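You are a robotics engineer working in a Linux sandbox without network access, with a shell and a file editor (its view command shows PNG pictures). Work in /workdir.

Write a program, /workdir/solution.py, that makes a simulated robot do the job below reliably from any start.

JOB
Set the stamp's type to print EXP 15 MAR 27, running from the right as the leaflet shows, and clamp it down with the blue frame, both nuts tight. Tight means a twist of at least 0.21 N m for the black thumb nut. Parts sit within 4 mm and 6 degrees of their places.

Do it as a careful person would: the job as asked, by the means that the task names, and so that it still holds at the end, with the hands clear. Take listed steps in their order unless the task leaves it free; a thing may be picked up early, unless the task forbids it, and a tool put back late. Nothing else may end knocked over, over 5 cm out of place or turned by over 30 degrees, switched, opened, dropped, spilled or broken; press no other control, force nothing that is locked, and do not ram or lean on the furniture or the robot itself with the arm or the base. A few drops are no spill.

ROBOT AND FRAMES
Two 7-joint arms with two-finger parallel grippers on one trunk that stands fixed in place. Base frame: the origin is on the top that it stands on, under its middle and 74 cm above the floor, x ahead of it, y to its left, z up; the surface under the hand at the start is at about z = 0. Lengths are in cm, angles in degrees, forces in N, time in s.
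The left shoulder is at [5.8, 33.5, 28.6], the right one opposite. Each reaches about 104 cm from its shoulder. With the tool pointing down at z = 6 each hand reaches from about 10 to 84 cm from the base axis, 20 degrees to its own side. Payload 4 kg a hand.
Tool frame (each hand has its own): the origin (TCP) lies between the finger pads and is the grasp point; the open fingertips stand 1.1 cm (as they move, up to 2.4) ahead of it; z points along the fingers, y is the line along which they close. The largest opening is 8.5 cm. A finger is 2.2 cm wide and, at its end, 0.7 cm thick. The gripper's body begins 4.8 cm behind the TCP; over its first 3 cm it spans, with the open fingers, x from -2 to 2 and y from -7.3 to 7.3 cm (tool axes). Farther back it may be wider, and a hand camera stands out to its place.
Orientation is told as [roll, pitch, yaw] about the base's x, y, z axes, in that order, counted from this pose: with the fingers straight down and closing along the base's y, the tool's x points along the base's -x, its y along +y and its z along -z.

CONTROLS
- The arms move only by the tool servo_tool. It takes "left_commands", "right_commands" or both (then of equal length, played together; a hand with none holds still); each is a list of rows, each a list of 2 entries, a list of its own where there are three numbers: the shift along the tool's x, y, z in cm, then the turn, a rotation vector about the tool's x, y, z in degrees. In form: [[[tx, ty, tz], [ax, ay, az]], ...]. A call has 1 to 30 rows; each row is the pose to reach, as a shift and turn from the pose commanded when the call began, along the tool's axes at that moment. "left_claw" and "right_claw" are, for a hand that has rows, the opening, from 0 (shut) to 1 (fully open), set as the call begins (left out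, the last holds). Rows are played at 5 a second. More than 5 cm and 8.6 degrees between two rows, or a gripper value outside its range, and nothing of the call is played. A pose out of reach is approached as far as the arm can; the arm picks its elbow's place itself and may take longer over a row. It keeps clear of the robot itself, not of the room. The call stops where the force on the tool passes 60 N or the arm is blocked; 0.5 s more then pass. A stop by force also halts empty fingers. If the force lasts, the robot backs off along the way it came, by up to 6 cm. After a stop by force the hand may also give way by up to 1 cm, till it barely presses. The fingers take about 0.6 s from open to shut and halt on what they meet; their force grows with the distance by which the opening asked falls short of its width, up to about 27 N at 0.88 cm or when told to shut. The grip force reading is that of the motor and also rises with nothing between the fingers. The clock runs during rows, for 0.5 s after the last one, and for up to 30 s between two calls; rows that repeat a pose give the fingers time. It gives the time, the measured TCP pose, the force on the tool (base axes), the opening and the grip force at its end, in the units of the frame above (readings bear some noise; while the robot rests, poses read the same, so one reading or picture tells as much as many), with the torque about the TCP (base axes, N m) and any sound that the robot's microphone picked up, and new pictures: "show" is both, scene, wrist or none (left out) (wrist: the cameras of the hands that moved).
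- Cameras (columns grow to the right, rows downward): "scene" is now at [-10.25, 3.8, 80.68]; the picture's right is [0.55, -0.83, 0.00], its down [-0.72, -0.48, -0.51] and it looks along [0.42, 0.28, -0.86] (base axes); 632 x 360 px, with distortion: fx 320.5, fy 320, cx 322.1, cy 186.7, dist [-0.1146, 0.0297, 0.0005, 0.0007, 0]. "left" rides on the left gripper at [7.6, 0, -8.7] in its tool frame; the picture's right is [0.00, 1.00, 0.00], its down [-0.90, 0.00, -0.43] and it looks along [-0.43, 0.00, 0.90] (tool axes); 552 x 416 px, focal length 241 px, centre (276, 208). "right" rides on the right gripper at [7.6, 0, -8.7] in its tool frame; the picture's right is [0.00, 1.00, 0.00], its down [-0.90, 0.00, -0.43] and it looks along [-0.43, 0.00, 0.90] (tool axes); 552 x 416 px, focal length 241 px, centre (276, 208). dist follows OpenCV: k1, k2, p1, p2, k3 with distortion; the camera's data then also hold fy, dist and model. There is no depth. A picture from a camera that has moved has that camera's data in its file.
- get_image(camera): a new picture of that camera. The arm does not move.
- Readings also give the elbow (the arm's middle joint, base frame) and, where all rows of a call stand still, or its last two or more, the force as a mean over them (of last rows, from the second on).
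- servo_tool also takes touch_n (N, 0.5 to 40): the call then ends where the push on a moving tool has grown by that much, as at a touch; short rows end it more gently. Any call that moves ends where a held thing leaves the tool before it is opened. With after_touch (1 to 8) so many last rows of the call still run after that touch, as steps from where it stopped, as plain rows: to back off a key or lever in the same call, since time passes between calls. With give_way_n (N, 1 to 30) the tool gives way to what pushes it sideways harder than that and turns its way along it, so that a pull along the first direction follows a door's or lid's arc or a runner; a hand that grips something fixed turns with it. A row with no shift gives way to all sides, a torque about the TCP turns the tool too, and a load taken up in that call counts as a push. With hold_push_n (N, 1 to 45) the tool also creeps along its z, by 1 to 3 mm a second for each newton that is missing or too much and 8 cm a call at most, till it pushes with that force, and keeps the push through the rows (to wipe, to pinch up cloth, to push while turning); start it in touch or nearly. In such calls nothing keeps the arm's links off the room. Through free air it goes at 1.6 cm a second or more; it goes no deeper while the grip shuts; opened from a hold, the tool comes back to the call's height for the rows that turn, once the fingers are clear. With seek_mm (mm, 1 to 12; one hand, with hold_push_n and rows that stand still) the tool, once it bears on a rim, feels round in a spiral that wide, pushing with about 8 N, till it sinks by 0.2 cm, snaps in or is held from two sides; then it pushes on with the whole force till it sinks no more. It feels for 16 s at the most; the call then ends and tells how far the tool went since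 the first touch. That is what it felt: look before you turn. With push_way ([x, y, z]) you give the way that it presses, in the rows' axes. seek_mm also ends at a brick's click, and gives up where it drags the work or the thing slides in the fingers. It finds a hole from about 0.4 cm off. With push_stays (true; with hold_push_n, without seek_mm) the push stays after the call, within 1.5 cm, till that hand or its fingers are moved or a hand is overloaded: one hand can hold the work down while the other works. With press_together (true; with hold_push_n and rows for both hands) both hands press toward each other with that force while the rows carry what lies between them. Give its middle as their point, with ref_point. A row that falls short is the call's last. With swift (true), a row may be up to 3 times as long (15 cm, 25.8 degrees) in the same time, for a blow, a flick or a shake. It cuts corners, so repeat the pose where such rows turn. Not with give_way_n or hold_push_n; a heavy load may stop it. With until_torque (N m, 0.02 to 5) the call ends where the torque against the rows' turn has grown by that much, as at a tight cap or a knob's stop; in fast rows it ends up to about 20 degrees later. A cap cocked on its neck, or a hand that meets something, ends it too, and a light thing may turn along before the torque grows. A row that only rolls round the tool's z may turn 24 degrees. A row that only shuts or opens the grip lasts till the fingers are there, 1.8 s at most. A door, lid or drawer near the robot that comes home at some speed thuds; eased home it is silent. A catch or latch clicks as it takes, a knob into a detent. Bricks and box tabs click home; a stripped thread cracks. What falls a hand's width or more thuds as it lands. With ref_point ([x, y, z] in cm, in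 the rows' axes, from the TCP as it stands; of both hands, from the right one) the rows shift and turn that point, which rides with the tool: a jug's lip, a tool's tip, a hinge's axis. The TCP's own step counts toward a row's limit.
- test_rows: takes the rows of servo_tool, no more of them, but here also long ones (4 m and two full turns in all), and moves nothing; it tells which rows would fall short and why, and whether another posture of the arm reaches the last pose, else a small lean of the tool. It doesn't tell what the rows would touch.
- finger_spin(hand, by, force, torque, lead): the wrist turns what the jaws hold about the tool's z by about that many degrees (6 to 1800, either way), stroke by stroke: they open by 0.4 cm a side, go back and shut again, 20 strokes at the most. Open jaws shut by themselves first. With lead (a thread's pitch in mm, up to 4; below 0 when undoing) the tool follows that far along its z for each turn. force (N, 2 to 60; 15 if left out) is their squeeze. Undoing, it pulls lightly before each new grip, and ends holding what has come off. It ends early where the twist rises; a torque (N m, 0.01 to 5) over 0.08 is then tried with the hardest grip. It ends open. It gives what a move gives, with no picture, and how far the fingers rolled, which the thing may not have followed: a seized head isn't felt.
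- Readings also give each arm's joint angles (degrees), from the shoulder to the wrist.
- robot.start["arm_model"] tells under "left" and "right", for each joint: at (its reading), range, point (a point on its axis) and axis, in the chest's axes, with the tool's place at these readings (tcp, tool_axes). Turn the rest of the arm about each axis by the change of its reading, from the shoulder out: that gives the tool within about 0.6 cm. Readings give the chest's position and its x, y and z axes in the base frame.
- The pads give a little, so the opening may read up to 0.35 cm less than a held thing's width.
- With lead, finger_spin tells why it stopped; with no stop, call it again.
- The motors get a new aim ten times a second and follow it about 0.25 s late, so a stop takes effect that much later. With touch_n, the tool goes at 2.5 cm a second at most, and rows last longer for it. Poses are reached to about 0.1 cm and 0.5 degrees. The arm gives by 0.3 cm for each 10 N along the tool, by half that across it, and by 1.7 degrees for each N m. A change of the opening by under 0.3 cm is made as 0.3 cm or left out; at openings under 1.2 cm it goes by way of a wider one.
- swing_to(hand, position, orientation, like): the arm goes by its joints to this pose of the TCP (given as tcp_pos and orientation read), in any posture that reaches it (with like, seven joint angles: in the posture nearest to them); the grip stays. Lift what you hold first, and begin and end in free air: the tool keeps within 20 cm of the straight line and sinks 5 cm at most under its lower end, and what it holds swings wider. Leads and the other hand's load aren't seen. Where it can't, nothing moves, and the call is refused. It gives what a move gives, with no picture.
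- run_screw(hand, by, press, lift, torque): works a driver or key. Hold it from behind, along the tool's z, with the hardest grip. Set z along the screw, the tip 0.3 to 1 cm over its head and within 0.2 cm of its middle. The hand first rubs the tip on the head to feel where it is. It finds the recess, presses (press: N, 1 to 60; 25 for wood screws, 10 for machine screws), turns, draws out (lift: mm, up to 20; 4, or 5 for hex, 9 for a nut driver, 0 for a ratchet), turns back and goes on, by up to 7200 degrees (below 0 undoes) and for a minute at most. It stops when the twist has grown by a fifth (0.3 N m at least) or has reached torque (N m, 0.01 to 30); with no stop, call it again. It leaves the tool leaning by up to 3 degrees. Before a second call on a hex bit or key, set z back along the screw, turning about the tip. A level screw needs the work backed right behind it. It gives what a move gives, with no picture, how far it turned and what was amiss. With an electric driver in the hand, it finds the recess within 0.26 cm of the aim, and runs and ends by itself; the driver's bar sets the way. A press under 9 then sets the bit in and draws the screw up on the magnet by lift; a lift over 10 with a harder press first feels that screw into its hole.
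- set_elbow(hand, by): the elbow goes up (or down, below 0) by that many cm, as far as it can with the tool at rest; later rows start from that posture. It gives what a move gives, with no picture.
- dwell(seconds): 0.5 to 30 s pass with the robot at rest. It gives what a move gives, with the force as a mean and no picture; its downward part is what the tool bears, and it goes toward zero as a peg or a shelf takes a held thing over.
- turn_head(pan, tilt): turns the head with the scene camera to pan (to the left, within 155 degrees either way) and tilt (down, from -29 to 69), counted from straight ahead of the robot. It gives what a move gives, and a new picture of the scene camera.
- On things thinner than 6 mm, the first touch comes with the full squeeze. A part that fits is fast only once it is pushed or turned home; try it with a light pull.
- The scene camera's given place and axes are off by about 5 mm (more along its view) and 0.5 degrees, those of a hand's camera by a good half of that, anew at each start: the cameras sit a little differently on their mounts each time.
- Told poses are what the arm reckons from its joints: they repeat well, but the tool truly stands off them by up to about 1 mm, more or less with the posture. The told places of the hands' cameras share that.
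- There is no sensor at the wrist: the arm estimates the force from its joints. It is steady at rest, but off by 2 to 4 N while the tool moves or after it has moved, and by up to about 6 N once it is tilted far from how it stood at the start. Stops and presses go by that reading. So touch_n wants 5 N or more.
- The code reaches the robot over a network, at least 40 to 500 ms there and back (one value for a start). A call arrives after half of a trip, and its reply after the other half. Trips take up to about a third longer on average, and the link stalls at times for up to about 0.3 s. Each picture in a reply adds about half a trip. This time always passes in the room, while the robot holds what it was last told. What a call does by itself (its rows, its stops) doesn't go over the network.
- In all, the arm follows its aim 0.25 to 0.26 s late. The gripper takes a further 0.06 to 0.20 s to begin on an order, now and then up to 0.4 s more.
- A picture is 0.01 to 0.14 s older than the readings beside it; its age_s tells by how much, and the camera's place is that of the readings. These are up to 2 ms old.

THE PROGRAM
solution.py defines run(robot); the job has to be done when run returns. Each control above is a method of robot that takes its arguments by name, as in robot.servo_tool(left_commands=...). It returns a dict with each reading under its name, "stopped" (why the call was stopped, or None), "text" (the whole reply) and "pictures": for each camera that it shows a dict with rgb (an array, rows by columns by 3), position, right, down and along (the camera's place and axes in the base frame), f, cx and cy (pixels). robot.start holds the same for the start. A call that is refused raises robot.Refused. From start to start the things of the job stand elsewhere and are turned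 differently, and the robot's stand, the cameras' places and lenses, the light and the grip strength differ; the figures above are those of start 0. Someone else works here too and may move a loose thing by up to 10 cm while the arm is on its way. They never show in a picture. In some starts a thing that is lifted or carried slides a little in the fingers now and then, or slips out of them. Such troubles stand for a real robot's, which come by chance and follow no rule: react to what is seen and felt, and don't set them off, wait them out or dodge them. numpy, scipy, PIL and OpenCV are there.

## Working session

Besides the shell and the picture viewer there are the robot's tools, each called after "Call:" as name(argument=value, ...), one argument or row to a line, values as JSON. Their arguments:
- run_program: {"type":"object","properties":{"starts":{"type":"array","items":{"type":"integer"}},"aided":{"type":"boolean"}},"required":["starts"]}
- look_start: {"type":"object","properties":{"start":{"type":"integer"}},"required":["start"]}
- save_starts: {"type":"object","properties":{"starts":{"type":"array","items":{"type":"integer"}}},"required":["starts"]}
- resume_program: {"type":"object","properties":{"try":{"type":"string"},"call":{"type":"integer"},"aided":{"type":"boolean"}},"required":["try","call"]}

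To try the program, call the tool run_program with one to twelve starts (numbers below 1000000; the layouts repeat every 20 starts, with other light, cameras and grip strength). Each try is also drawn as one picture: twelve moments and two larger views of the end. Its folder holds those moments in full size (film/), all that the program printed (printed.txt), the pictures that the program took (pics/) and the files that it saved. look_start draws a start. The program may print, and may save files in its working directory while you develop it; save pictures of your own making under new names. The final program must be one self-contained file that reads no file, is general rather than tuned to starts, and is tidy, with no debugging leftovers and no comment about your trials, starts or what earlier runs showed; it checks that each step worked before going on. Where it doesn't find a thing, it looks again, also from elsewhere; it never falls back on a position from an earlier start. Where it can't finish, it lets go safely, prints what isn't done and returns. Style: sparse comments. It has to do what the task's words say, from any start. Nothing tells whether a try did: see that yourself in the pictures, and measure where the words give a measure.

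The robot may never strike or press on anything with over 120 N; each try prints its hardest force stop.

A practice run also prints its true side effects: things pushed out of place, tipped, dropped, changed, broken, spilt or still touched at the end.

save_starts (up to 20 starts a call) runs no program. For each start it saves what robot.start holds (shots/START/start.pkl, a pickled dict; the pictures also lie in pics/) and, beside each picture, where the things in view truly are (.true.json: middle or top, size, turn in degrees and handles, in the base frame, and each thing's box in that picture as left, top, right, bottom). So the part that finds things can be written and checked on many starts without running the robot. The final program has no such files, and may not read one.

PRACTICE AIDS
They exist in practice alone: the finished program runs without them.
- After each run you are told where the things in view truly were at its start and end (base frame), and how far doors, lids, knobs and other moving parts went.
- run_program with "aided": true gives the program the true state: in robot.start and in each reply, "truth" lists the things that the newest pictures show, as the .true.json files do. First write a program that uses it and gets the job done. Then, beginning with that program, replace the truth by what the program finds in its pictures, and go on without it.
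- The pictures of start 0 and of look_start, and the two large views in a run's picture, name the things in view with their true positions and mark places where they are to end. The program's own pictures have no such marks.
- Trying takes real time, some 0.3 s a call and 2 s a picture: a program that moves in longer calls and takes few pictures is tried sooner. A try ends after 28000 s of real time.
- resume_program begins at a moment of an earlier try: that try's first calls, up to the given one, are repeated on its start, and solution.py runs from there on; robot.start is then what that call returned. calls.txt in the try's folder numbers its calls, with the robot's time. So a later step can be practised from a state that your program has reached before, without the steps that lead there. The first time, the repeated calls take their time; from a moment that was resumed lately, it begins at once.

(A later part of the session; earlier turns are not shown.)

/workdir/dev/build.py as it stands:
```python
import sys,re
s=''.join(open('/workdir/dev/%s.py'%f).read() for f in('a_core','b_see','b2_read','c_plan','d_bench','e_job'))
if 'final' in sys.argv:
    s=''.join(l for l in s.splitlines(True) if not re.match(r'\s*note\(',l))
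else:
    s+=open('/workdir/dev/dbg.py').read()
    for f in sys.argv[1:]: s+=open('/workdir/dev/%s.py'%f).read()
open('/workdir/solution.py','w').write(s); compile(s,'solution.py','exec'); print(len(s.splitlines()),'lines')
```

```bash
cd /workdir/dev; cat d_bench.py
```

```text
# ---------------------------------------------------------------- knowing the table

def obstacle(solid):
    return Part(Shape([solid]), np.eye(4))


class Bench:
    """What is known of the things on the table, and the looks that keep it up to date."""

    def __init__(self, robot):
        self.robot = robot
        self.hands = [Hand(robot, 'left'), Hand(robot, 'right')]
        self.hand = None
        self.body = [obstacle(disc(7, 0, 80))] + [obstacle(disc(6, 0, 34) + hand.shoulder * [1, 1, 0]) for hand in self.hands]
        self.limits, self.trays, self.homes = [], {}, {}
        self.tray_support = {'brass': 0.15, 'blue': 0.15}
        self.holder, self.fitted, self.loose = None, [], []
        self.clue = None

    def things(self, but=None):
        known = [*self.trays.values(), self.holder, *self.fitted, *self.loose]
        return [thing for thing in known if thing is not None and thing is not but]

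    def obstacles(self, but=None):
        return self.things(but) + self.body + self.limits

    def in_bounds(self, point):
        return 4 < point[0] < 60 and all(limit.distance(point[None] * [1, 1, 0])[0] > 0 for limit in self.limits + self.body)

    def hand_view(self, hand, reply):
        picture = reply['pictures'][hand.name]
        if hand.mount is None or (hand.mount_support < 0.78 and hand.opening > 8.4):
            mount, support = calibrated_mount(picture, inv(hand.pose) @ told_camera(picture))
            if support >= hand.mount_support:
                hand.mount, hand.mount_support = mount, support
        return View(picture, hand.pose @ hand.mount, hand.pose, hand.opening)

    def look(self):
        return self.hand_view(self.hand, self.hand.look())

    def overview(self, pan=0, down=66):
        for hand in self.hands:
            hand.park()
        picture = self.robot.turn_head(pan=pan, tilt=down)['pictures']['scene']
        return View(picture, told_camera(picture))

    def travel(self, hand, goal, opening):
        """Takes the empty hand over everything to the goal."""
        for other in self.hands:
            if other is not hand:
                other.park()
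        self.hand = hand
        way = [over(hand.aim, TRAVEL), goal]
        if hand.parked or not hand.can_follow(way):
            if not hand.parked:
                hand.move(raised(hand.aim, max(0.1, 20 - hand.aim[2, 3])))
            way = [goal]
            if not (hand.swing(raised(goal, max(0, 20 - goal[2, 3]))) and hand.can_follow(way)):
                return False
        return hand.move(*way, opening=opening)

    def view_of(self, point, distance=21.0, headings=range(0, 360, 30)):
        """A picture from a hand camera nearly above the point; None where neither hand gets there."""
        options = []
        for hand, heading, pitch, roll in product(self.hands, headings, (0, 10, -10, 20, -20, 32), (0, 12, -12, 24, -24)):
            T = shift(*point) @ turn(z=heading) @ turn(y=pitch) @ turn(x=roll) @ DOWN @ shift(0.2 * distance - 7.6, 0, 8.7 - distance)
            cost = hand.strain(T) + (abs(pitch - 5) + abs(roll)) / 5 + 3 * (hand is not self.hand)
            if cost < np.inf and T[2, 3] > TRAVEL:
                options.append((cost, hand, T))
        tried = []
        for _, hand, T in sorted(options, key=lambda option: option[0]):
            if len(tried) < 5 and not like_any(hand, T, tried) and clearance(apply(T, hand_points(8.5)), self.obstacles()) > 0.9:
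                if self.travel(hand, T, 8.5):
                    return self.look()
                tried.append((hand, T))
        return None

    def views_round(self, point, distance, headings):
        """Pictures of the point from up to three sides."""
        first = self.view_of(point, distance, headings)
        if first is None:
            return []
        views, hand, middle = [first], self.hand, self.hand.aim
        for side in (1, -1):
            for ahead, aside in ((4, 6), (0, 6), (-3, 5), (4, 3), (-4, 2)):
                T = middle @ shift(ahead, side * aside)
                T = raised(T, max(0, TRAVEL - T[2, 3]))
                free = hand.strain(T) < np.inf and clearance(apply(T, hand_points(8.5)), self.obstacles()) > 0.9
                if free and hand.can_follow([T]) and hand.move(T):
                    views.append(self.look())
                    break
        return views

    def chart(self, view):
        """Takes the trays, and the leaflet as a thing to keep off, from an overview."""
        blobs = [blob for blob in view.blobs(('brown', 'blue', 'brass'), 1.0, 150)
                 if 10 < blob.centre[0] < 42 and abs(blob.centre[1]) < 60 and blob.width > 9 and blob.length < 34]
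        if len(blobs) < 2:
            return False
        blobs = sorted(blobs, key=lambda blob: -blob.area)[:2]
        type_tray, clamp_tray = sorted(blobs, key=lambda blob: blob.length / blob.width)
        lane = np.stack(np.broadcast_arrays(np.arange(-10, 10.0), np.array([[2.5], [-2.5]]), 2.3), axis=2)
        left, right = view.sample(view.layers['blue'], apply(clamp_tray.pose, lane)).sum(axis=1)
        self.trays = {'brass': Part(TYPE_TRAY, type_tray.pose), 'blue': Part(CLAMP_TRAY, clamp_tray.pose @ turn(z=180 * (right > left)))}
        low, high = sorted(blob.centre[1] for blob in blobs)
        front = max(blob.outline[:, 0].max() for blob in blobs)
        prints = [blob.outline for blob in view.blobs(('red', 'blue'), 1.0, 0.5)
                  if front < blob.centre[0] < 75 and low - 15 < blob.centre[1] < high + 10]
        (x, y0, _), (_, y1, _) = (np.vstack(prints).min(axis=0), np.vstack(prints).max(axis=0)) if prints else ((46, low, 0), (0, high, 0))
        self.limits = [obstacle(np.r_[box(x - 4.5, 80, y0 - 6, y1 + 6, -1, 0), box(x + 12, 80, y0 - 6, y1 + 6, 27, 28)]),
                       obstacle(box(61, 99, -99, 99, -1, 99)),
                       obstacle(box(-99, 99, high + 29, 99, -1, 99)), obstacle(box(-99, 99, -99, low - 29, -1, 99))]
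        return True

    def survey(self):
        for hand in self.hands:
            self.hand_view(hand, self.robot.start)
        for pan, down in ((0, 66), (0, 58), (25, 62), (-25, 62)):
            view = self.overview(pan, down)
            if self.chart(view):
                return self.find_holder(view)
        raise Failed("the two trays aren't to be seen")

    def measure_tray(self, view, material):
        tray = self.trays[material]
        shown = view.shows(apply(tray.pose, tray.shape.edges.mean(axis=1))).mean()
        if view.overlooks(tray.centre, 4):
            fits = [fit_edges([view], tray.at(tray.pose @ turn(z=yaw)), (2, 2, 0.01, 0.01, 0.01, 5), reaches)
                    for yaw in ((0, 90) if tray.shape is TYPE_TRAY else (0,)) for reaches in ((22, 14, 8, 5, 3, 2), (5, 3, 2))]
            tray, support = max(fits, key=lambda fit: fit[1])
            note('tray', material, tray.centre, bearing(tray.pose[:, 0]), support, shown)
            if support * shown > min(0.45, self.tray_support[material]):
                self.trays[material], self.tray_support[material] = tray, support * shown

    def framed(self):
        return any(part.shape is FRAME for part in self.fitted)

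    def holder_shape(self):
        return CLAMPED if self.framed() else HOLDER

    def shift_holder(self, holder):
        for part in self.fitted:
            part.pose = holder.pose @ inv(self.holder.pose) @ part.pose
        self.holder = Part(HOLDER, holder.pose)

    def measure_holder(self, view, held=()):
        """Takes the holder's exact pose from the view; tells whether it was near where it stood."""
        level = Part(self.holder_shape(), raised(self.holder.pose, -self.holder.pose[2, 3]))
        near, far = (fit_edges([view], level, (0.3, 0.3, 0.08, 0.01, 0.01, 1.5), reaches, [*self.fitted, *held])
                     for reaches in ((2.5, 2, 1.5), (6, 4, 3, 2, 1.5)))
        holder, support = far if far[1] > near[1] + 0.02 else near
        note('holder', holder.pose[:3, 3], bearing(holder.pose[:, 0]), support)
        return self.accept_holder(holder, support, 0.45)

    def accept_holder(self, holder, support, least):
        """Takes the fit if enough edges bear it out; fewer will do where the holder stood before."""
        unmoved = self.holder and gap(holder.pose, self.holder.pose) < 0.3 and angle(holder.pose, self.holder.pose) < 1.5
        if accepted := support > (0.35 if unmoved else least):
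            self.shift_holder(holder)
        return accepted

    def find_holder(self, overview):
        strips = [blob for blob in overview.blobs(('red',), 1.2, 0.8) if self.in_bounds(blob.centre) and blob.length < 15]
        strips.sort(key=lambda blob: -blob.length)
        first, second = (tray.centre for tray in self.trays.values())
        places = [blob.centre for blob in strips[:2]] + [first + (second - first) * share for share in (0.5, 0.7, 0.3)]
        for place in places * 2:
            view = self.view_of(place, 23.0)
            for strip in view.blobs(('red',), 1.2, 1.5) if view else ():
                if not self.in_bounds(strip.centre):
                    continue
                fits = []
                for yaw, along, across in product((0, 180), np.array([0, -1, 1]) * (12 - strip.length) / 2, (2.4, 2.9)):
                    holder = Part(self.holder_shape(), strip.pose @ turn(z=yaw) @ shift(along, across))
                    inside = [part.at(holder.pose @ inv(self.holder.pose) @ part.pose) for part in self.fitted]
                    fits.append(fit_edges([view], holder, (1, 1, 0.08, 0.01, 0.01, 4), (8, 5, 3, 2, 1.5), inside))
                holder, support = max(fits, key=lambda fit: fit[1])
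                note('found holder', holder.pose[:3, 3], bearing(holder.pose[:, 0]), sorted(round(fit[1], 2) for fit in fits))
                if self.accept_holder(holder, support, 0.55):
                    return
        raise Failed("the type holder isn't to be found")

    def confirm(self, view, part, least=0.7):
        """The part as the view shows it near its pose; None if it isn't there."""
        others = self.things(but=part)
        spread = np.multiply(LEVEL, [1] * 5 + [0.001 if part.shape is NUT else 1])
        patches = [Patch(view, part.shape.material, part.centre, part.shape.radius + 1.2, others)]
        fits = [settle([view], patches, start, spread, others) for start in (part, fit_outline(patches, part, spread))]
        seen, merit = max(fits, key=lambda fit: fit[1] + 0.25 * bool(fit[0].name))
        note('confirm', part.name, seen.name, seen.centre, seen.centre - part.centre, angle(seen.pose, part.pose), merit)
        return seen if merit > least and np.linalg.norm(seen.centre - part.centre) < 1.2 else None

    def admit(self, part):
        if part.shape in (FRAME, NUT):
            part.name = 'frame' if part.shape is FRAME else 'nut'
        if part.shape is FRAME and tilt(part.pose) > 90:
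            part.pose = part.pose @ shift(z=0.5) @ turn(x=180)
        if part.shape is NUT and 1 < tilt(part.pose) < 179:
            part.pose = part.pose @ turn(z=bearing(part.pose[2, :2]))
        self.loose = [known for known in self.loose if known.name != part.name or part.name in (None, 'nut')] + [part]
        if part.name and tilt(part.pose) < 5:
            self.homes.setdefault(part.name, part.pose)

    def perch(self, view, point):
        """The point, or where its line of sight first nears something higher that a part could lie on."""
        ray = point + np.outer(np.arange(4.0, -0.01, -0.1), (view.eye - point) / (view.eye[2] - point[2]))
        hits = np.flatnonzero(np.min([thing.distance(ray) for thing in self.things()], axis=0) < 0)
        return ray[max(0, hits[0] - 8)] if len(hits) else point

    def take_stock(self, view, material):
        """Checks the known parts of this material that the view shows, and adds the others."""
        shapes = SHAPES[material]
        for part in [part for part in self.loose if part.shape in shapes and view.overlooks(part.centre, 2)]:
            seen = self.confirm(view, part)
            self.loose.remove(part)
            if seen and seen.name == part.name:
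                self.loose.append(seen)
        tried, doubtful = [], []
        least, most = (15, 150) if material == 'blue' else (1.2, 40)
        layers = ('hole', 'black') if material == 'black' else (material,)
        for _ in range(16):
            known = [thing for thing in self.things() if thing.shape in shapes]
            blobs = [blob for layer in layers for blob in view.blobs((layer,), 1.8, least, known)
                     if blob.area < most and blob.width > 0.8 and self.in_bounds(blob.centre) and view.overlooks(blob.centre, 1.2)
                     and all(np.linalg.norm(blob.centre - point) > 0.6 for point in tried)]
            if not blobs:
                break
            blob = min(blobs, key=lambda blob: np.linalg.norm(blob.centre - view.eye))
            tried.append(blob.centre)
            blob.centre = self.perch(view, blob.centre)
            part, merit = recognise([view], shapes, blob.centre, self.things())
            note('blob', blob.centre, blob.area, part and (part.name, part.centre, bearing(part.pose[:, 0]), tilt(part.pose)), merit)
            # A frame that has left its place may lean, which a single picture doesn't tell.
            if merit > 0.96 and tilt(part.pose) < 1 and (part.name or material == 'black' or (material == 'blue' and 'frame' not in self.homes)):
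                self.admit(part)
            elif merit > (0.25 if material == 'blue' else 0.5):
                doubtful.append((merit, blob))
        return [blob for _, blob in sorted(doubtful, key=lambda item: -item[0])]

    def inspect(self, blob, material):
        """Takes a part's pose, however it lies, from several close views."""
        if any(thing.shape.material == material and thing.distance(blob.centre[None])[0] < 0.1 for thing in self.things()):
            return
        across = bearing(blob.pose[:, 1]) + np.array([0, 25, -25, 180, 155, 205])
        views = self.views_round(blob.centre, *((23.0, across) if material == 'blue' else (18.0, range(0, 360, 30))))
        part, merit = recognise(views, SHAPES[material], blob.centre, self.things())
        note('inspect', len(views), part and (part.name, part.centre, bearing(part.pose[:, 0]), tilt(part.pose)), merit)
        if merit > 0.62:
            self.admit(part)

    def places_to_look(self, material):
        """Points to look at for a missing part, the likeliest first, with the headings to look with."""
        anyhow = range(0, 360, 30)
        if self.clue is not None:
            clue, self.clue = self.clue, None
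            yield np.r_[clue[:2], 2], anyhow
        tray = self.trays['brass' if material == 'brass' else 'blue']
        across = bearing(tray.pose[:, 1]) + np.array([0, 180, 20, -20, 160, 200])
        for offset in (0, 5, -5):
            yield apply(tray.pose, [offset, 0, 2]), anyhow if material == 'brass' else across
        known = [thing for thing in self.things() if thing.shape.material == material]
        blobs = [blob for blob in self.overview().blobs((material,), 1.5, 1.0, known) if self.in_bounds(blob.centre)]
        for blob in sorted(blobs, key=lambda blob: abs(np.log(blob.area / (60 if material == 'blue' else 6))))[:5]:
            yield blob.centre, anyhow
        low, high = sorted(tray.centre[1] for tray in self.trays.values())
        for x, y in product((28, 17, 37), np.arange(low - 8, high + 16, 16)):
            yield np.array([x, y, 2.0]), anyhow

    def search(self, place, headings, material):
        view = self.view_of(place, 22.0, headings)
        if view is None:
            return []
        for tray in self.trays:
            self.measure_tray(view, tray)
        if material == 'black' and not self.framed():
            self.take_stock(view, 'blue')
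        return self.take_stock(view, material)

    def known(self, material, name):
        """The loose part of that name, or else one that might be it."""
        parts = [part for part in self.loose if part.shape.material == material and part.name in (name, None)]
        return min(parts, key=lambda part: (part.name is None, tilt(part.pose) > 5, part.centre[0]), default=None)

    def find(self, material, name):
        places = self.places_to_look(material)
        while self.clue is not None or not self.known(material, name):
            place = next(places, None)
            if place is None:
                raise Failed("it isn't to be found")
            for blob in self.search(*place, material)[:3]:
                if material == 'brass' or not self.known(material, name):
                    self.inspect(blob, material)
        part = self.known(material, name)
        if part.shape is BLANK and part.pose[:3, 0] @ self.homes.get('EXP', part.pose)[:3, 0] < 0:
            part.pose = part.pose @ turn(z=180)  # it has no lettering to tell its way round, so it follows the other type
        return part


def like_any(hand, T, tried):
    return any(hand is other and angle(T, pose) < 10 and gap(T, pose) < 4 for other, pose in tried)
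```

```bash
cd /workdir/dev; cat e_job.py
```

```text
# ---------------------------------------------------------------- the job

LINE = [('EXP', WORD), ('blank', BLANK), ('1', DIGIT), ('5', DIGIT), ('MAR', WORD), ('2', DIGIT), ('7', DIGIT)]
TWISTS = (0.35, 0.29, 0.25, 0.23)  # N m; from what a strong grip reaches down to just over the 0.21 that is tight


class Job(Bench):
    def __init__(self, robot):
        super().__init__(robot)
        self.held = self.grip = None  # the held part keeps the pose that it was taken from
        self.staged, self.falls, self.misses = [], [], []

    def reach_for(self, part, ways):
        """Hovers over the part with the first plan that the arm can follow."""
        tried = []
        for plan in ways:
            hand, take, put = plan.hand, part.pose @ plan.grip.pose, plan.goal @ plan.grip.pose
            if like_any(hand, take, tried):
                continue
            note('plan', part.name, hand.name, 'lean', tilt(take @ DOWN), tilt(put @ DOWN), 'width', plan.grip.width, plan.opening, 'cost', plan.grip.cost)
            route = [take, lifted(part, plan.grip), lifted(part.at(plan.goal), plan.grip), put]
            if self.travel(hand, over(take, max(TRAVEL, take[2, 3] + 3)), plan.opening) and hand.can_follow(route):
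                return plan
            tried.append((hand, take))
            if len(tried) > 6:
                break
        return None

    def take(self, part, plan):
        seen = self.confirm(self.look(), part)
        self.loose.remove(part)
        self.clue = part.centre
        if seen is None:
            raise Mishap
        if seen.name != part.name or gap(seen.pose, part.pose) > 0.6 or angle(seen.pose, part.pose) > 12:
            self.admit(seen)
            self.clue = None
            raise Mishap
        self.pick_up(seen, plan, 0.6)

    def pick_up(self, part, plan, tolerance):
        hand, take = plan.hand, part.pose @ plan.grip.pose
        near, last = over(take, take[2, 3] + 2.6), over(take, take[2, 3] + 0.5)
        if not (hand.move(near, speed=8) and hand.trim(near)) or hand.feel(last, force=8, speed=2.5):
            raise Mishap
        hand.trim(last)
        if hand.feel(raised(take, -0.1 * (part.shape is FRAME)), force=8, speed=1.5) and gap(hand.pose, take) > 0.3:
            raise Mishap
        along, _, deep = (inv(take) @ hand.pose)[:3, 3]
        hand.grip(0)
        note('gripped', hand.opening, plan.grip.width, along, deep)
        if abs(hand.opening - plan.grip.width) > tolerance:
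            hand.grip(plan.opening)
            raise Mishap
        self.held, self.grip = part, plan.grip._replace(pose=plan.grip.pose @ shift(along, 0, deep), width=hand.opening)
        self.misses.clear()
        self.carry(lifted(part, self.grip), speed=8)

    def check_hold(self):
        if self.hand.opening < max(0.2, self.grip.width - 0.5) or 'left the tool' in (self.hand.stopped or ''):
            note('SLIP', self.held.name, self.in_hand().centre)
            self.clue, self.held = self.in_hand().centre, None
            self.falls.append(self.clue)
            raise Mishap

    def in_hand(self):
        return self.held.at(self.hand.pose @ inv(self.grip.pose))

    def carry(self, *poses, speed=15.0):
        arrived = self.hand.move(*poses, speed=speed)
        self.check_hold()
        if not arrived:
            raise Mishap

    def lower(self, goal, start):
        """Lowers the held part from that height over the goal till it bears; tells how high it then still is."""
        hand, end = self.hand, goal @ self.grip.pose
        self.carry(raised(end, start), speed=8)
        hand.trim(raised(end, start))
        self.check_hold()
        if start < 2 or not hand.feel(raised(end, 1.6), force=8, speed=2.0):
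            hand.feel(raised(end, 0.03), force=7, speed=1.0)
        self.check_hold()
        note('lowered', self.held.name, (inv(goal) @ self.in_hand().pose)[:3, 3], hand.force)
        return hand.pose[2, 3] - end[2, 3]

    def let_go(self):
        """Opens the fingers and lifts them off; gives the part as it was left."""
        part, self.held = self.in_hand(), None
        self.hand.grip(self.grip.width + 1.6)
        self.hand.move(over(self.hand.aim, max(TRAVEL + 0.5, self.hand.aim[2, 3] + 3)), speed=8)
        self.clue = part.centre
        return part

    def set_down(self, goal):
        start = self.in_hand()
        self.carry(lifted(start, self.grip), lifted(start.at(goal), self.grip))
        self.lower(goal, 2.5)
        part = self.let_go()
        seen = self.confirm(self.look(), part.at(goal))
        if seen is None or (part.shape is FRAME and tilt(goal) > 1):
            return False
        self.admit(seen)
        self.clue = None
        return True

    def withdraw(self):
        """Puts a held part back where it came from, and lifts the hand clear."""
        try:
            if self.held:
                self.set_down(self.held.pose)
        except Mishap:
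            if self.held:
                self.hand.feel(raised(self.hand.aim, -self.in_hand().centre[2]), force=8, speed=2.0)
                self.let_go()
        if self.hand and not self.hand.parked and self.hand.aim[2, 3] < TRAVEL:
            self.hand.move(over(self.hand.aim, TRAVEL + 0.5), speed=8)

    def free_spots(self, part):
        """Roomy spots on the bare table, each with a cost."""
        low, high = sorted(tray.centre[1] for tray in self.trays.values())
        grid = np.array([(x, y, 0.5) for x in range(14, 40, 2) for y in np.arange(low, high, 2)])
        room = np.min([thing.distance(grid) for thing in self.obstacles(but=part)], axis=0)
        costs = 2 * np.maximum(0, 7 - room) + 0.05 * np.linalg.norm(grid - part.centre, axis=1) + 0.15 * np.abs(grid[:, 1])
        spots = []
        for k in np.argsort(costs):
            if room[k] > 3 and len(spots) < 10 and all(np.linalg.norm(grid[k] - spot) > 5 for spot, _ in spots):
                spots.append((grid[k] * [1, 1, 0], costs[k]))
        return spots

    def staging_goals(self, part, attitude, spots, things):
        """Poses in that attitude on the spots; if it isn't upright, only those from which it can be turned further."""
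        shape = part.shape
        goals = [(shape.standing(turn(z=yaw) @ attitude, spot), cost) for spot, cost in spots for yaw in range(0, 360, 30)]
        goals = [goal for goal in goals if clearance(apply(raised(goal[0], 0.5), shape.edges.reshape(-1, 3)), things) > 0.45]
        if tilt(attitude) < 1 or shape is FRAME:
            return goals
        further = shape.rests[:1] if tilt(attitude) < 150 else shape.rests[1:-1]
        onward = [grip for rest in further for grip in turning_grips(part.at(shape.standing(attitude, (0, 0, 0))), rest, [], 0.1)
                  if tilt(rest @ grip.pose @ DOWN) < 55]
        goals = [goal for goal in goals if not any(gap(goal[0], pose) < 8 and angle(goal[0], pose) < 40 for pose in self.staged)]

        def handy(T, width):
            return (min(effort(hand, T) for hand in self.hands) < 2.5
                    and all(finger_room(shift(x, y) @ T, width, things, 0.1) > 1 for x, y in product((0.7, -0.7), repeat=2)))

        return [(goal, cost) for goal, cost in goals if any(handy(goal @ grip.pose, grip.width) for grip in onward[:12])]

    def restaging_plans(self, part):
        """Ways to bring the part to a free spot: upright if that can be done in one go, else a step nearer to it."""
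        shape, things, spots = part.shape, self.obstacles(but=part), self.free_spots(part)
        if shape is FRAME:
            for attitude, grips in rescue_grips(part):
                yield from plans(self.hands, self.hand, part, grips, self.staging_goals(part, attitude, spots, things), things)
            return
        lying = [rest @ turn(z=yaw) for rest in shape.rests[1:] for yaw in ((0, 180) if tilt(rest) < 150 else (0,))]
        lying.sort(key=lambda attitude: (tilt(attitude) > 150, -attitude[2, :3] @ part.pose[2, :3]))
        for margin in (0.1, -0.15, -0.35):
            for attitude in shape.rests[:1] + (lying if tilt(part.pose) > 30 else []):
                if grips := turning_grips(part, attitude, things, margin):
                    yield from plans(self.hands, self.hand, part, grips, self.staging_goals(part, attitude, spots, things), things, margin)

    def snatch(self, shape, point):
        """Shuts the fingers round the point, just over the known things, and sets what they catch on bare table."""
        level = shift(*point[:2]) @ turn(z=bearing(self.holder.pose[:3, 0]))
        sweep = apply(level, list(product(np.linspace(-2.5, 2.5, 9), np.linspace(-1.1, 1.1, 5), [2.5])))
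        part, things = Part(shape, raised(level, max(floors_under(sweep, self.things())))), self.obstacles()
        note('snatch', part.pose[:3, 3])
        grips = [grip_at(shift(z=0.45) @ turn(z=yaw), 4.4, 0) for yaw in (90, -90)]
        goals = self.staging_goals(part, np.eye(4), self.free_spots(part), things)
        if plan := self.reach_for(part, plans(self.hands, self.hand, part, grips, goals, things)):
            self.pick_up(part, plan, 3.5)
            self.set_down(plan.goal)

    def drag(self, frame):
        """Presses the shut fingertips on the frame's lower rail and draws it to where the fingers get round it."""
        things, level = self.obstacles(), shift(*frame.centre[:2]) @ turn(z=bearing(frame.pose[:3, 0]))
        along, across, _ = level[:3, :3].T
        outline = apply(frame.pose, FRAME.edges.reshape(-1, 3))
        sides = apply(level, [[(x, -2, 1), (x, 2, 1)] for x in range(-10, 11, 2)])
        moves = [k * way for way, most in ((across, 4), (-across, 4), (along, 8), (-along, 8)) for k in range(1, most + 1)
                 if all(clearance(outline + step * way, things) > -0.25 for step in range(1, k + 1))]

        def gain(move):
            room = np.min([thing.distance(sides + move) for thing in things], axis=(0, 2)).clip(max=3.2)
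            return room.max() + room.mean() - 0.03 * np.linalg.norm(move)

        outward = -np.copysign(1, frame.pose[2, 1]) * across
        upper, lower = sorted(apply(frame.pose, [(0, -0.9, 0.5), (0, 0.9, 0.5)]), key=lambda corner: corner @ outward)
        tips = shift(*(upper + 1.4 * outward)[:2], lower[2] + tip_length(0))
        options = [(hand, tips @ turn(z=bearing(outward) + yaw) @ DOWN) for hand, yaw in product(self.hands, (0, 180))]
        hand, T = min(options, key=lambda option: effort(*option))
        moves = [move for move in moves if finger_room(shift(*move) @ T, 0, things, 0.1) and effort(hand, shift(*move) @ T) < np.inf]
        moves = [move for move in moves if abs(move @ across) > 2.5] or moves
        note('drag', T[:3, 3], moves and max(moves, key=gain))
        if moves and finger_room(T, 0, things, 0.1) and self.travel(hand, over(T, TRAVEL + 0.5), 0):
            if hand.move(raised(T, 2), speed=8) and hand.feel(raised(T, -0.7), force=6, speed=1.5):
                hand.play(hand.path(hand.aim, shift(*max(moves, key=gain)) @ hand.aim, 1.5, eased=False), hold_push_n=8)
                hand.aim = hand.pose
            self.withdraw()

    def deliver(self, shape, name, goals, finish):
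        """Finds the part and takes it till `finish` succeeds with it, setting it up anew where it lies badly."""
        for _ in range(20):
            part, plan = self.find(shape.material, name), None
            missed = sum(np.linalg.norm((part.centre - miss)[:2]) < 2.5 for miss in self.misses)
            self.misses.append(part.centre)
            try:
                if missed % 3 < 2 and part.name == name and tilt(part.pose) < (30 if shape is FRAME else 8):
                    ways = plans(self.hands, self.hand, part, top_grips(shape), [(goal, 0) for goal in goals()], self.obstacles(but=part))
                    plan = self.reach_for(part, ways)
                if plan:
                    self.take(part, plan)
                    if finish(plan.goal):
                        self.clue = None
                        return
                    self.withdraw()
                    if self.last_piece_upset(self.check_holder()):
                        return
                elif missed % 3 < 2 and (plan := self.reach_for(part, self.restaging_plans(part))):
                    self.take(part, plan)
                    self.staged.append(plan.goal)
                    self.set_down(plan.goal)
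                else:
                    self.loose.remove(part)
                    self.clue = part.centre
                    if shape is FRAME:
                        self.drag(part)
                    elif missed:
                        self.snatch(part.shape, part.centre)
            except Mishap:
                note('mishap')
                self.withdraw()
                if shape.material == 'brass' and self.clue is not None and self.holder.distance(self.clue[None])[0] < 8:
                    self.uncover_line(self.check_holder(), shape)
        raise Failed('it went wrong too often')

    def uncover_line(self, view, shape):
        """Lifts a fallen piece off the set type where it hides the lettering."""
        pieces_set = [part for part in self.fitted if part.shape in GLYPHS]
        hidden = [max(0, 0.75 - (read([view], part)[1] or 1)) for part in pieces_set]
        note('line', hidden)
        if max(hidden, default=0) > 0.2:
            try:
                self.snatch(shape, np.average([part.centre for part in pieces_set], axis=0, weights=hidden))
            except Mishap:
                self.withdraw()

    def last_piece_upset(self, view):
        """Strikes the piece that was set last from the line if it no longer stands there."""
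        if not 0 < len(self.fitted) < len(LINE) or self.stands_set(view, self.fitted[-1]):
            return False
        self.clue = self.fitted.pop().centre
        return True

    def check_holder(self):
        """Looks at the holder from above, and finds it anew if it has been moved."""
        view = self.view_of(self.holder.centre, 21.0)
        if view is None or not self.measure_holder(view):
            self.find_holder(self.overview())
            view = self.look()
        return view

    def bring_over(self, goal, aside=(0, 0)):
        """Carries the held part over its goal, or beside it, and measures the holder; gives the goal as it then is."""
        local = inv(self.holder.pose) @ goal
        self.carry(lifted(self.held.at(shift(*aside[:2]) @ goal), self.grip))
        view = self.look()
        self.check_hold()
        if not self.measure_holder(view, [self.in_hand()]):
            self.withdraw()
            self.check_holder()
            raise Mishap
        return self.holder.pose @ local, view

    def off_by(self, goal, x, y):
        return shift(*(self.holder.pose[:3, :3] @ [x, y, 0])) @ goal

    def seat(self, goal, play, start, within):
        """Lowers the held part into a close fit, each time where that is likeliest after what has blocked it."""
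        spots = np.array(list(product(np.arange(-0.45, 0.46, 0.03), repeat=2)))
        odds = (1 + np.square(spots / 0.17).sum(axis=1)) ** -3

        def fits(offset):
            return np.exp(-np.linalg.norm((spots - offset) / play, axis=1) ** 3)

        for _ in range(12):
            height = self.lower(self.off_by(goal, *max(spots, key=lambda spot: fits(spot) @ odds)), start)
            if height < within:
                return True
            odds *= 1 - 0.85 * fits(((self.in_hand().pose - goal)[:3, 3] @ self.holder.pose[:3, :3])[:2])
            start = min(start, height + 0.7)
            self.carry(raised(self.hand.aim, 0.7), speed=8)
        return False

    def stands_set(self, view, part):
        """Whether the view shows this piece upright in its place in the slot."""
        seen, sure = read([view], part)
        if part.shape is BLANK or seen.name != part.name or (sure or 0) < 0.65:
            seen = self.confirm(view, part, least=0.6)
        return seen is not None and seen.name == part.name and gap(seen.pose, part.pose) < 0.5 and angle(seen.pose, part.pose) < 8

    def set_type(self, name, shape):
        width = shape.size[0]
        edge = SLOT_END - sum(part.shape.size[0] for part in self.fitted)
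        place = shift(edge - width / 2, 0, SLOT_FLOOR)
        play = min(0.35, (edge - width + SLOT_END) / 2)

        def insert(goal):
            if not self.seat(self.bring_over(goal)[0], (0.2, 0.12), 3.3, 0.7):
                return False
            short = (inv(self.holder.pose @ place) @ self.in_hand().pose)[0, 3]
            self.hand.feel(self.off_by(raised(self.hand.aim, 0.05), 0.05 - short, 0), force=6, speed=0.6)
            self.let_go()
            view = self.look()
            self.measure_holder(view, [Part(shape, self.holder.pose @ place)])
            part = Part(shape, self.holder.pose @ place, name)
            if done := self.stands_set(view, part):
                self.fitted.append(part)
            return done

        self.deliver(shape, name, lambda: [self.holder.pose @ shift(x=-play) @ place], insert)

    def set_line(self):
        for _ in range(2 * len(LINE)):
            note('STEP type', LINE[len(self.fitted)][0])
            self.set_type(*LINE[len(self.fitted)])
            if len(self.fitted) == len(LINE):
                return
        raise Failed("the pieces don't stay set")

    def lay_frame(self):
        def lay(goal):
            across = self.holder.pose[:3, 1]
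            goal, view = self.bring_over(goal, np.copysign(6, across @ (self.hand.pose - goal)[:3, 3]) * across)
            frame, support = fit_edges([view], self.in_hand(), (0.3, 0.1, 0.4, 2, 3, 0.5), (8, 5, 3, 2, 1.5))
            note('frame in hand', (inv(self.in_hand().pose) @ frame.pose)[:3, 3], rotvec(inv(self.in_hand().pose) @ frame.pose), support)
            if support > 0.5:
                self.grip = self.grip._replace(pose=inv(frame.pose) @ self.hand.pose)
            self.carry(lifted(self.held.at(goal), self.grip))
            if not self.seat(goal, (0.12, 0.1), 2.1, 0.45):
                return False
            self.let_go()
            self.fitted.append(Part(FRAME, self.holder.pose @ shift(z=FRAME_SEAT), 'frame'))
            if not self.frame_seated(self.check_holder()):
                self.fitted.pop()
                return False
            return True

        self.deliver(FRAME, 'frame', lambda: [self.holder.pose @ shift(z=FRAME_SEAT + 0.6) @ turn(z=yaw) for yaw in (0, 180)], lay)

    def frame_seated(self, view):
        """Whether the frame shows on its seat rather than with an end held up."""
        frame = self.fitted[len(LINE)]
        patches = [Patch(view, 'blue', frame.centre, FRAME.radius + 2, self.things(but=frame))]
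        ends = list(product((0, 1.1, 2.2), repeat=2))
        agree = [overlap(patches, frame.at(frame.pose @ shift(z=(a + b) / 2) @ turn(y=bearing([2 * STUD, a - b])))) for a, b in ends]
        note('frame seat', np.array(agree))
        return agree[0] > max(0.65, max(agree) - 0.02)

    def on_frame(self, view, part, others):
        """A patch of what hides the blue frame round the part."""
        patch = Patch(view, 'bare', part.centre, part.shape.radius + 1.0, others)
        patch.weight *= cv2.erode(patch.cover(self.fitted[len(LINE)]), round_kernel(int(12 / (part.shape.radius + 0.4))))
        return [patch]

    def nut_height(self, view, x):
        """How high the nut on this stud stands; None if there is none."""
        others = [thing for thing in self.things() if thing.shape is not NUT]
        nuts = [Part(NUT, self.holder.pose @ shift(x, 0, z)) for z in (THREAD_START, NUT_SEAT, STUD_TOP - 0.2)]
        patches = self.on_frame(view, nuts[0], [])
        nuts += [fit_outline(patches, nut, (0.2, 0.2, 0.01, 0.01, 0.01, 0.01)) for nut in nuts[:2]]
        fits = [settle([view], patches, nut, (0.08, 0.08, 0.4, 0.01, 0.01, 0.01), others) for nut in nuts]
        nut, merit = max(fits, key=lambda fit: fit[1] - 0.2 * np.linalg.norm((fit[0].centre - nuts[0].centre)[:2]))
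        note('nut height', (inv(self.holder.pose) @ nut.pose)[:3, 3], merit)
        return (inv(self.holder.pose) @ nut.pose)[2, 3] if merit > 0.65 else None

    def stud_offset(self, view, x):
        """How far this stud shows from where the holder's pose puts it."""
        stud = Part(STUD_END, self.holder.pose @ shift(x))
        patches = self.on_frame(view, stud, [self.in_hand()])
        seen = fit_outline(patches, stud, (0.2, 0.2, 0.01, 0.01, 0.01, 0.01), rounds=8)
        note('stud', seen.centre, seen.centre - stud.centre, overlap(patches, seen))
        return (seen.centre - stud.centre) * (overlap(patches, seen) > 0.42 and gap(seen.pose, stud.pose) < 0.5)

    def start_nut(self, x):
        def put_on(goal):
            goal, view = self.bring_over(goal, -2.2 * (goal @ self.grip.pose)[:3, 0])
            goal = shift(*self.stud_offset(view, x)) @ goal
            self.carry(lifted(self.held.at(goal), self.grip), speed=8)
            if not self.seat(goal, (0.11, 0.11), 1.6, 0.6):
                return False
            nut = self.let_go()
            view = self.look()
            self.measure_holder(view, [nut])
            height = self.nut_height(view, x)
            if height is None or height > THREAD_START + 0.5:
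                return False
            self.fitted.append(Part(NUT, self.holder.pose @ shift(x, 0, THREAD_START), 'nut'))
            return True

        self.deliver(NUT, 'nut', lambda: [self.holder.pose @ shift(x, 0, THREAD_START) @ turn(z=yaw) for yaw in range(0, 360, 30)], put_on)

    def straddle_nut(self, x, tried):
        """Hovers over the nut on this stud, with the tool along it, and tells how high the nut stands."""
        for _ in range(2):
            options = []
            for hand, yaw in product(self.hands, range(0, 360, 30)):
                T = self.holder.pose @ shift(x, 0, TRAVEL + 0.5) @ turn(z=yaw) @ DOWN
                if clearance(apply(raised(T, -3.3), hand_points(4.2)), self.limits) > 0.5:
                    cost = effort(hand, raised(T, -3.3)) + 3 * (hand is not self.hand) + 5 * like_any(hand, T, tried)
                    options.append((cost, hand, T))
            for cost, hand, T in sorted(options, key=lambda option: option[0])[:8]:
                if cost < np.inf and self.travel(hand, T, 4.2) and hand.can_follow([raised(T, -3.4)]):
                    view = self.look()
                    if self.measure_holder(view):
                        return self.nut_height(view, x)
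                    tried.append((hand, T))
                    break
            self.check_holder()
        raise Failed('no hand gets over the nut')

    def spin(self, degrees, torque):
        """Turns the nut between the fingers on; tells whether the twist rose to that torque."""
        hand = self.hand
        hand.read(self.robot.finger_spin(hand=hand.name, by=degrees, force=15, torque=torque, lead=1.0))
        hand.aim = hand.pose
        return 'twist' in (hand.stopped or '')

    def run_down(self, x, height):
        """Spins the straddled nut down its thread and twists it; tells whether the twist rose enough."""
        hand = self.hand
        for _ in range(4):
            at = shift(*apply(self.holder.pose, [x, 0, max(height, NUT_SEAT + 0.15) + 0.4 + tip_length(2.75)]))
            at = at @ turn(z=bearing(hand.pose[:3, 0])) @ DOWN
            if hand.feel(at, force=10, speed=2.5) and gap(hand.pose, at) > 0.5:
                return False
            hand.trim(at)
            if self.spin(1800, 0.2):
                self.spin(60, TWISTS[0])
                return any(self.spin(60, torque) for torque in TWISTS)
            if hand.stopped:
                return False
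            height -= 0.22
        return False

    def tighten(self, x):
        twisted, tried = False, []
        for _ in range(7):
            height = self.straddle_nut(x, tried)
            if height is None or twisted:
                tried.append((self.hand, self.hand.aim))
            if height is None:
                self.clue, twisted = self.fitted.pop().centre, False
                self.start_nut(x)
            elif twisted and height < NUT_SEAT + 0.4:
                return
            else:
                twisted = self.run_down(x, min(height, THREAD_START))
                self.hand.move(raised(self.hand.aim, TRAVEL + 0.5 - self.hand.aim[2, 3]), speed=8)
        raise Failed("the nut doesn't come down tight")

    def restore_spares(self):
        """Stands spare type that a falling part has knocked about back in its place."""
        for name, home in list(self.homes.items()):
            shape = next((shape for shape in GLYPHS if name in GLYPHS[shape]), None)
            if shape and (name, shape) not in LINE and any(np.linalg.norm((fall - home[:3, 3])[:2]) < 12 for fall in self.falls):
                self.clue = home[:3, 3]
                part = self.find('brass', name)
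                if part.name != name or gap(part.pose, home) > 3.5 or angle(part.pose, home) > 22:
                    self.deliver(shape, name, lambda: [home], self.set_down)

    def check_stamp(self):
        view = self.check_holder()
        if not self.frame_seated(view):
            raise Failed("the frame doesn't lie flat")
        for part in self.fitted[:len(LINE)]:
            seen, sure = read([view], part)
            note('read', part.name, seen.name, sure)
            if seen.name not in (part.name, None) or angle(seen.pose, part.pose) > 90:
                raise Failed(f"the place of the type {part.name} reads wrong")

    def steps(self):
        yield 'finding the things', self.survey
        yield 'setting the type', self.set_line
        yield 'laying the frame on', self.lay_frame
        for side, x in (('right', STUD), ('left', -STUD)):
            yield f'putting the {side} nut on', partial(self.start_nut, x)
            yield f'tightening the {side} nut', partial(self.tighten, x)
        yield 'checking the stamp', self.check_stamp
        yield 'tidying the spare type', self.restore_spares


def run(robot):
    job = Job(robot)
    steps = list(job.steps())
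    try:
        while steps:
            note('STEP', steps[0][0])
            steps[0][1]()
            steps.pop(0)
        print('Done: the type is set for EXP 15 MAR 27 and clamped, both nuts tight.')
    except (Failed, robot.Refused) as reason:
        print(f'Stopped at {steps[0][0]}: {reason}. Not done: ' + ', '.join(label for label, _ in steps) + '.')
        job.withdraw()
    for hand in job.hands:
        hand.park()
```

```bash
cd /workdir/dev; cat dbg.py; cat sm.py; cat mg.py; python build.py
```

```text
import pickle as _pickle, time as _time, traceback as _tb
_S = dict(truth={}, views=[], n=0, t0=_time.time())
def _fmt(a):
    if isinstance(a, (tuple, list)): return '(' + ' '.join(map(_fmt, a)) + ')'
    if isinstance(a, np.ndarray): return '[' + ' '.join('%.2f' % v for v in a.ravel()) + ']'
    if isinstance(a, (float, np.floating)): return '%.2f' % a
    return str(a)
def _say(*a):
    with open('log.txt', 'a') as f: print(*a, file=f)
def note(*a):
    _say('  *', *map(_fmt, a))


class _Log:
    def __init__(self, robot):
        self._r = robot; self.upd(robot.start)
    def upd(self, o):
        K = _S['truth']
        for t in o.get('truth', []):
            k = t['name']
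            if 'nut' in k:
                c = sorted([n for n in ('nut0', 'nut1') if n in K], key=lambda n: np.linalg.norm(np.subtract(K[n]['centre'], t['centre'])))
                d = [np.linalg.norm(np.subtract(K[n]['centre'], t['centre'])) for n in c]
                k = c[0] if c and d[0] < 1 else 'nut%d' % len(c) if len(c) < 2 else _S.get('nutmov', c[0]) if K[_S.get('nutmov', c[0])]['centre'][2] != 3.8 else [n for n in c if n != _S.get('nutmov')][0]
                if c and d[0] >= 1 and len(c) == 2: _S['nutmov'] = k
            if k not in K or K[k]['centre'] != t['centre'] or abs(K[k]['yaw'] - t['yaw']) > .5 or K[k]['tilt'] != t['tilt']:
                _say('  T', k, t['centre'], t['yaw'], t['tilt'])
            K[k] = t
    def __getattr__(self, name):
        f = getattr(self._r, name)
        if name in ('start', 'Refused'): return f
        def call(**kw):
            _S['n'] += 1; n = _S['n']
            try:
                o = f(**kw)
            except self._r.Refused as e:
                _say('#%d %s REFUSED %s' % (n, name, e)); raise
            h = kw.get('hand') or ('left' if 'left_commands' in kw else 'right' if 'right_commands' in kw else None)
            if name == 'test_rows':
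                if 'would fall short' in o['text']: _say('#%d test %s %s' % (n, h, o['text'][:300].replace('\n', ' ')))
            elif h:
                extra = ' '.join('%s=%s' % (k[-5:], np.round(v, 2)) for k, v in kw.items() if k.endswith('claw') or k in ('touch_n', 'by', 'torque'))
                _say('#%d %.0fs %s %s %s %s F%s o%.2f J%s E%s %s %s %s %s' % (n, o['clock'], name[:5], h[0], o[h + '_tcp_pos'], o[h + '_orientation'], o[h + '_contact_force'], o[h + '_opening'],
                      [round(q) for q in o[h + '_joint angles']], [round(q) for q in o[h + '_elbow']], extra, 'LOOK%d' % len(_S['views']) if kw.get('show') else '', (o['stopped'] or '')[:90],
                      [l for l in o['text'].split('\n') if not l.startswith(('left joints', 'right joints', 'left_', 'right_', 'clock', 'chest', 'head', 'stopped', 'pictures', 'saved'))] or ''))
            else:
                _say('#%d %s %s' % (n, name, kw))
            self.upd(o)
            return o
        return call

_init = View.__init__
def _vinit(self, picture, camera, tool=None, opening=None):
    _init(self, picture, camera, tool, opening)
    if tool is not None or 'dist' in picture:
        p = {k: v for k, v in picture.items() if k != 'rgb'}
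        job = _S.get('job')
        names = {id(v): k for k, v in globals().items() if isinstance(v, Shape)}
        p.update(png=cv2.imencode('.png', picture['rgb'])[1], C=camera, pose=tool, opening=opening, truth=dict(_S['truth']), call=_S['n'],
                 things=[(names[id(t.shape)], t.pose.copy(), t.name) for t in job.things()], held=job.held and (names[id(job.held.shape)], job.in_hand().pose, job.held.name))
        _S['views'].append(p)
View.__init__ = _vinit
_jinit = Job.__init__
def _ji(self, robot):
    _jinit(self, robot); _S['job'] = self
Job.__init__ = _ji
_run = run
def run(robot):
    try:
        _run(_Log(robot))
    except Exception:
        print(_tb.format_exc()[-1200:]); _say(_tb.format_exc())
    _say('cpu %.0f real %.0f' % (_time.process_time(), _time.time() - _S['t0']))
    _pickle.dump(_S['views'], open('views.pkl', 'wb'))
import sys,glob,re
for d in sorted(glob.glob('/workdir/runs/%s*'%sys.argv[1])):
    L=open(d+'/log.txt').read().split('\n'); out=[]; step=''; low={}; hs=[]; cf=[]
    for l in L:
        if 'STEP' in l: step=l.split('STEP')[1].strip().replace('putting the ','').replace('tightening the ','T-').replace('laying the ','').replace(' on','').replace('type ','')
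        elif 'lowered' in l: low[step]=low.get(step,0)+1
        elif '* holder' in l: hs.append(float(l.split()[-1]))
        if '* confirm' in l:
            m=float(l.split()[-1]); cf.append(m)
        if 'SLIP' in l: out.append('%s:SLIP%s'%(step,re.sub(r'\.\d+','',l[l.index('['):])))
        if 'mishap' in l: out.append(step+':mishap')
        if 'REFUSED' in l: out.append(step+':REFUSED')
        if re.search(r'#\d+ test',l): out.append(step+':short')
        if '* inspect' in l: out.append('%s:insp%s'%(step,l.split()[-1]))
        if '* plan' in l:
            a=l.split(); i=a.index('lean')
            if float(a[i+1])>1 or float(a[i+2])>1: out.append('%s:lean%.0f/%.0f'%(step,float(a[i+1]),float(a[i+2])))
        if 'found holder' in l and step!='finding the things': out.append(step+':refind')
        if re.search('blocked|passed|out of reach',l) and l.startswith('#') and ' test ' not in l: out.append(step+':'+l.split()[0]+'BLOCK')
        if 'Traceback' in l: out.append('CRASH')
    o=[]
    for x in out:
        if o and o[-1][0]==x: o[-1][1]+=1
        else: o.append([x,1])
    print(d.split('/')[-1],L[-2][-9:],'hold %.2f'%min(hs or [0]),'conf %.2f'%min(cf or [0]),{k:v for k,v in low.items() if v>1},' '.join(x+('x%d'%n if n>1 else '') for x,n in o))
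import glob,re,sys,collections,numpy as np
R=collections.defaultdict(list)
for pre in sys.argv[1:]:
  for f in sorted(glob.glob('/workdir/runs/%s*/log.txt'%pre)):
    run=f.split('/')[-2].replace('start',''); step=''; upset=False
    for l in open(f):
        if 'STEP' in l: step=l.split('STEP')[1].split()[0]; upset=False
        if 'SLIP' in l: upset=True
        if upset: continue
        n=re.findall(r'-?\d+\.\d+',l)
        if '* holder' in l: R['holder>0.45 '+step].append((float(n[-1]),run))
        elif '* found holder' in l: R['found>0.55'].append((float(n[-1]),run))
        elif m:=re.search(r'\* confirm (\S+)',l): R['confirm>0.7 '+(m[1] if m[1] in('blank','frame','nut') else 'type')].append((float(n[-1]),run))
        elif '* frame in hand' in l: R['inhand>0.5'].append((float(n[-1]),run))
        elif '* frame seat' in l: a=np.array(n,float); R['seat>0.65 '+step].append((a[0],run)); R['seat lead>-0.02 '+step].append((a[0]-a[1:].max(),run))
        elif '* nut height' in l: R['nuth>0.65 '+step].append((float(n[-1]),run)); h=float(n[2]); R['nut high>-4.2' if h>3.45 else 'nut low>-3.5'].append((-h,run))
        elif '* stud' in l: R['stud>0.42'].append((float(n[-1]),run))
        elif m:=re.search(r'\* read (\S+) (\S+)',l): R['read '+('blank' if m[1]=='blank' else 'type')].append((float(n[-1]) if n else 9,run+':'+m[1]+'/'+m[2]))
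for k in sorted(R):
    v=sorted(R[k]); print('%-26s n%-4d med %.2f low:'%(k,len(v),v[len(v)//2][0]),*['%.2f(%s)'%x for x in v[:4]])
1913 lines
```

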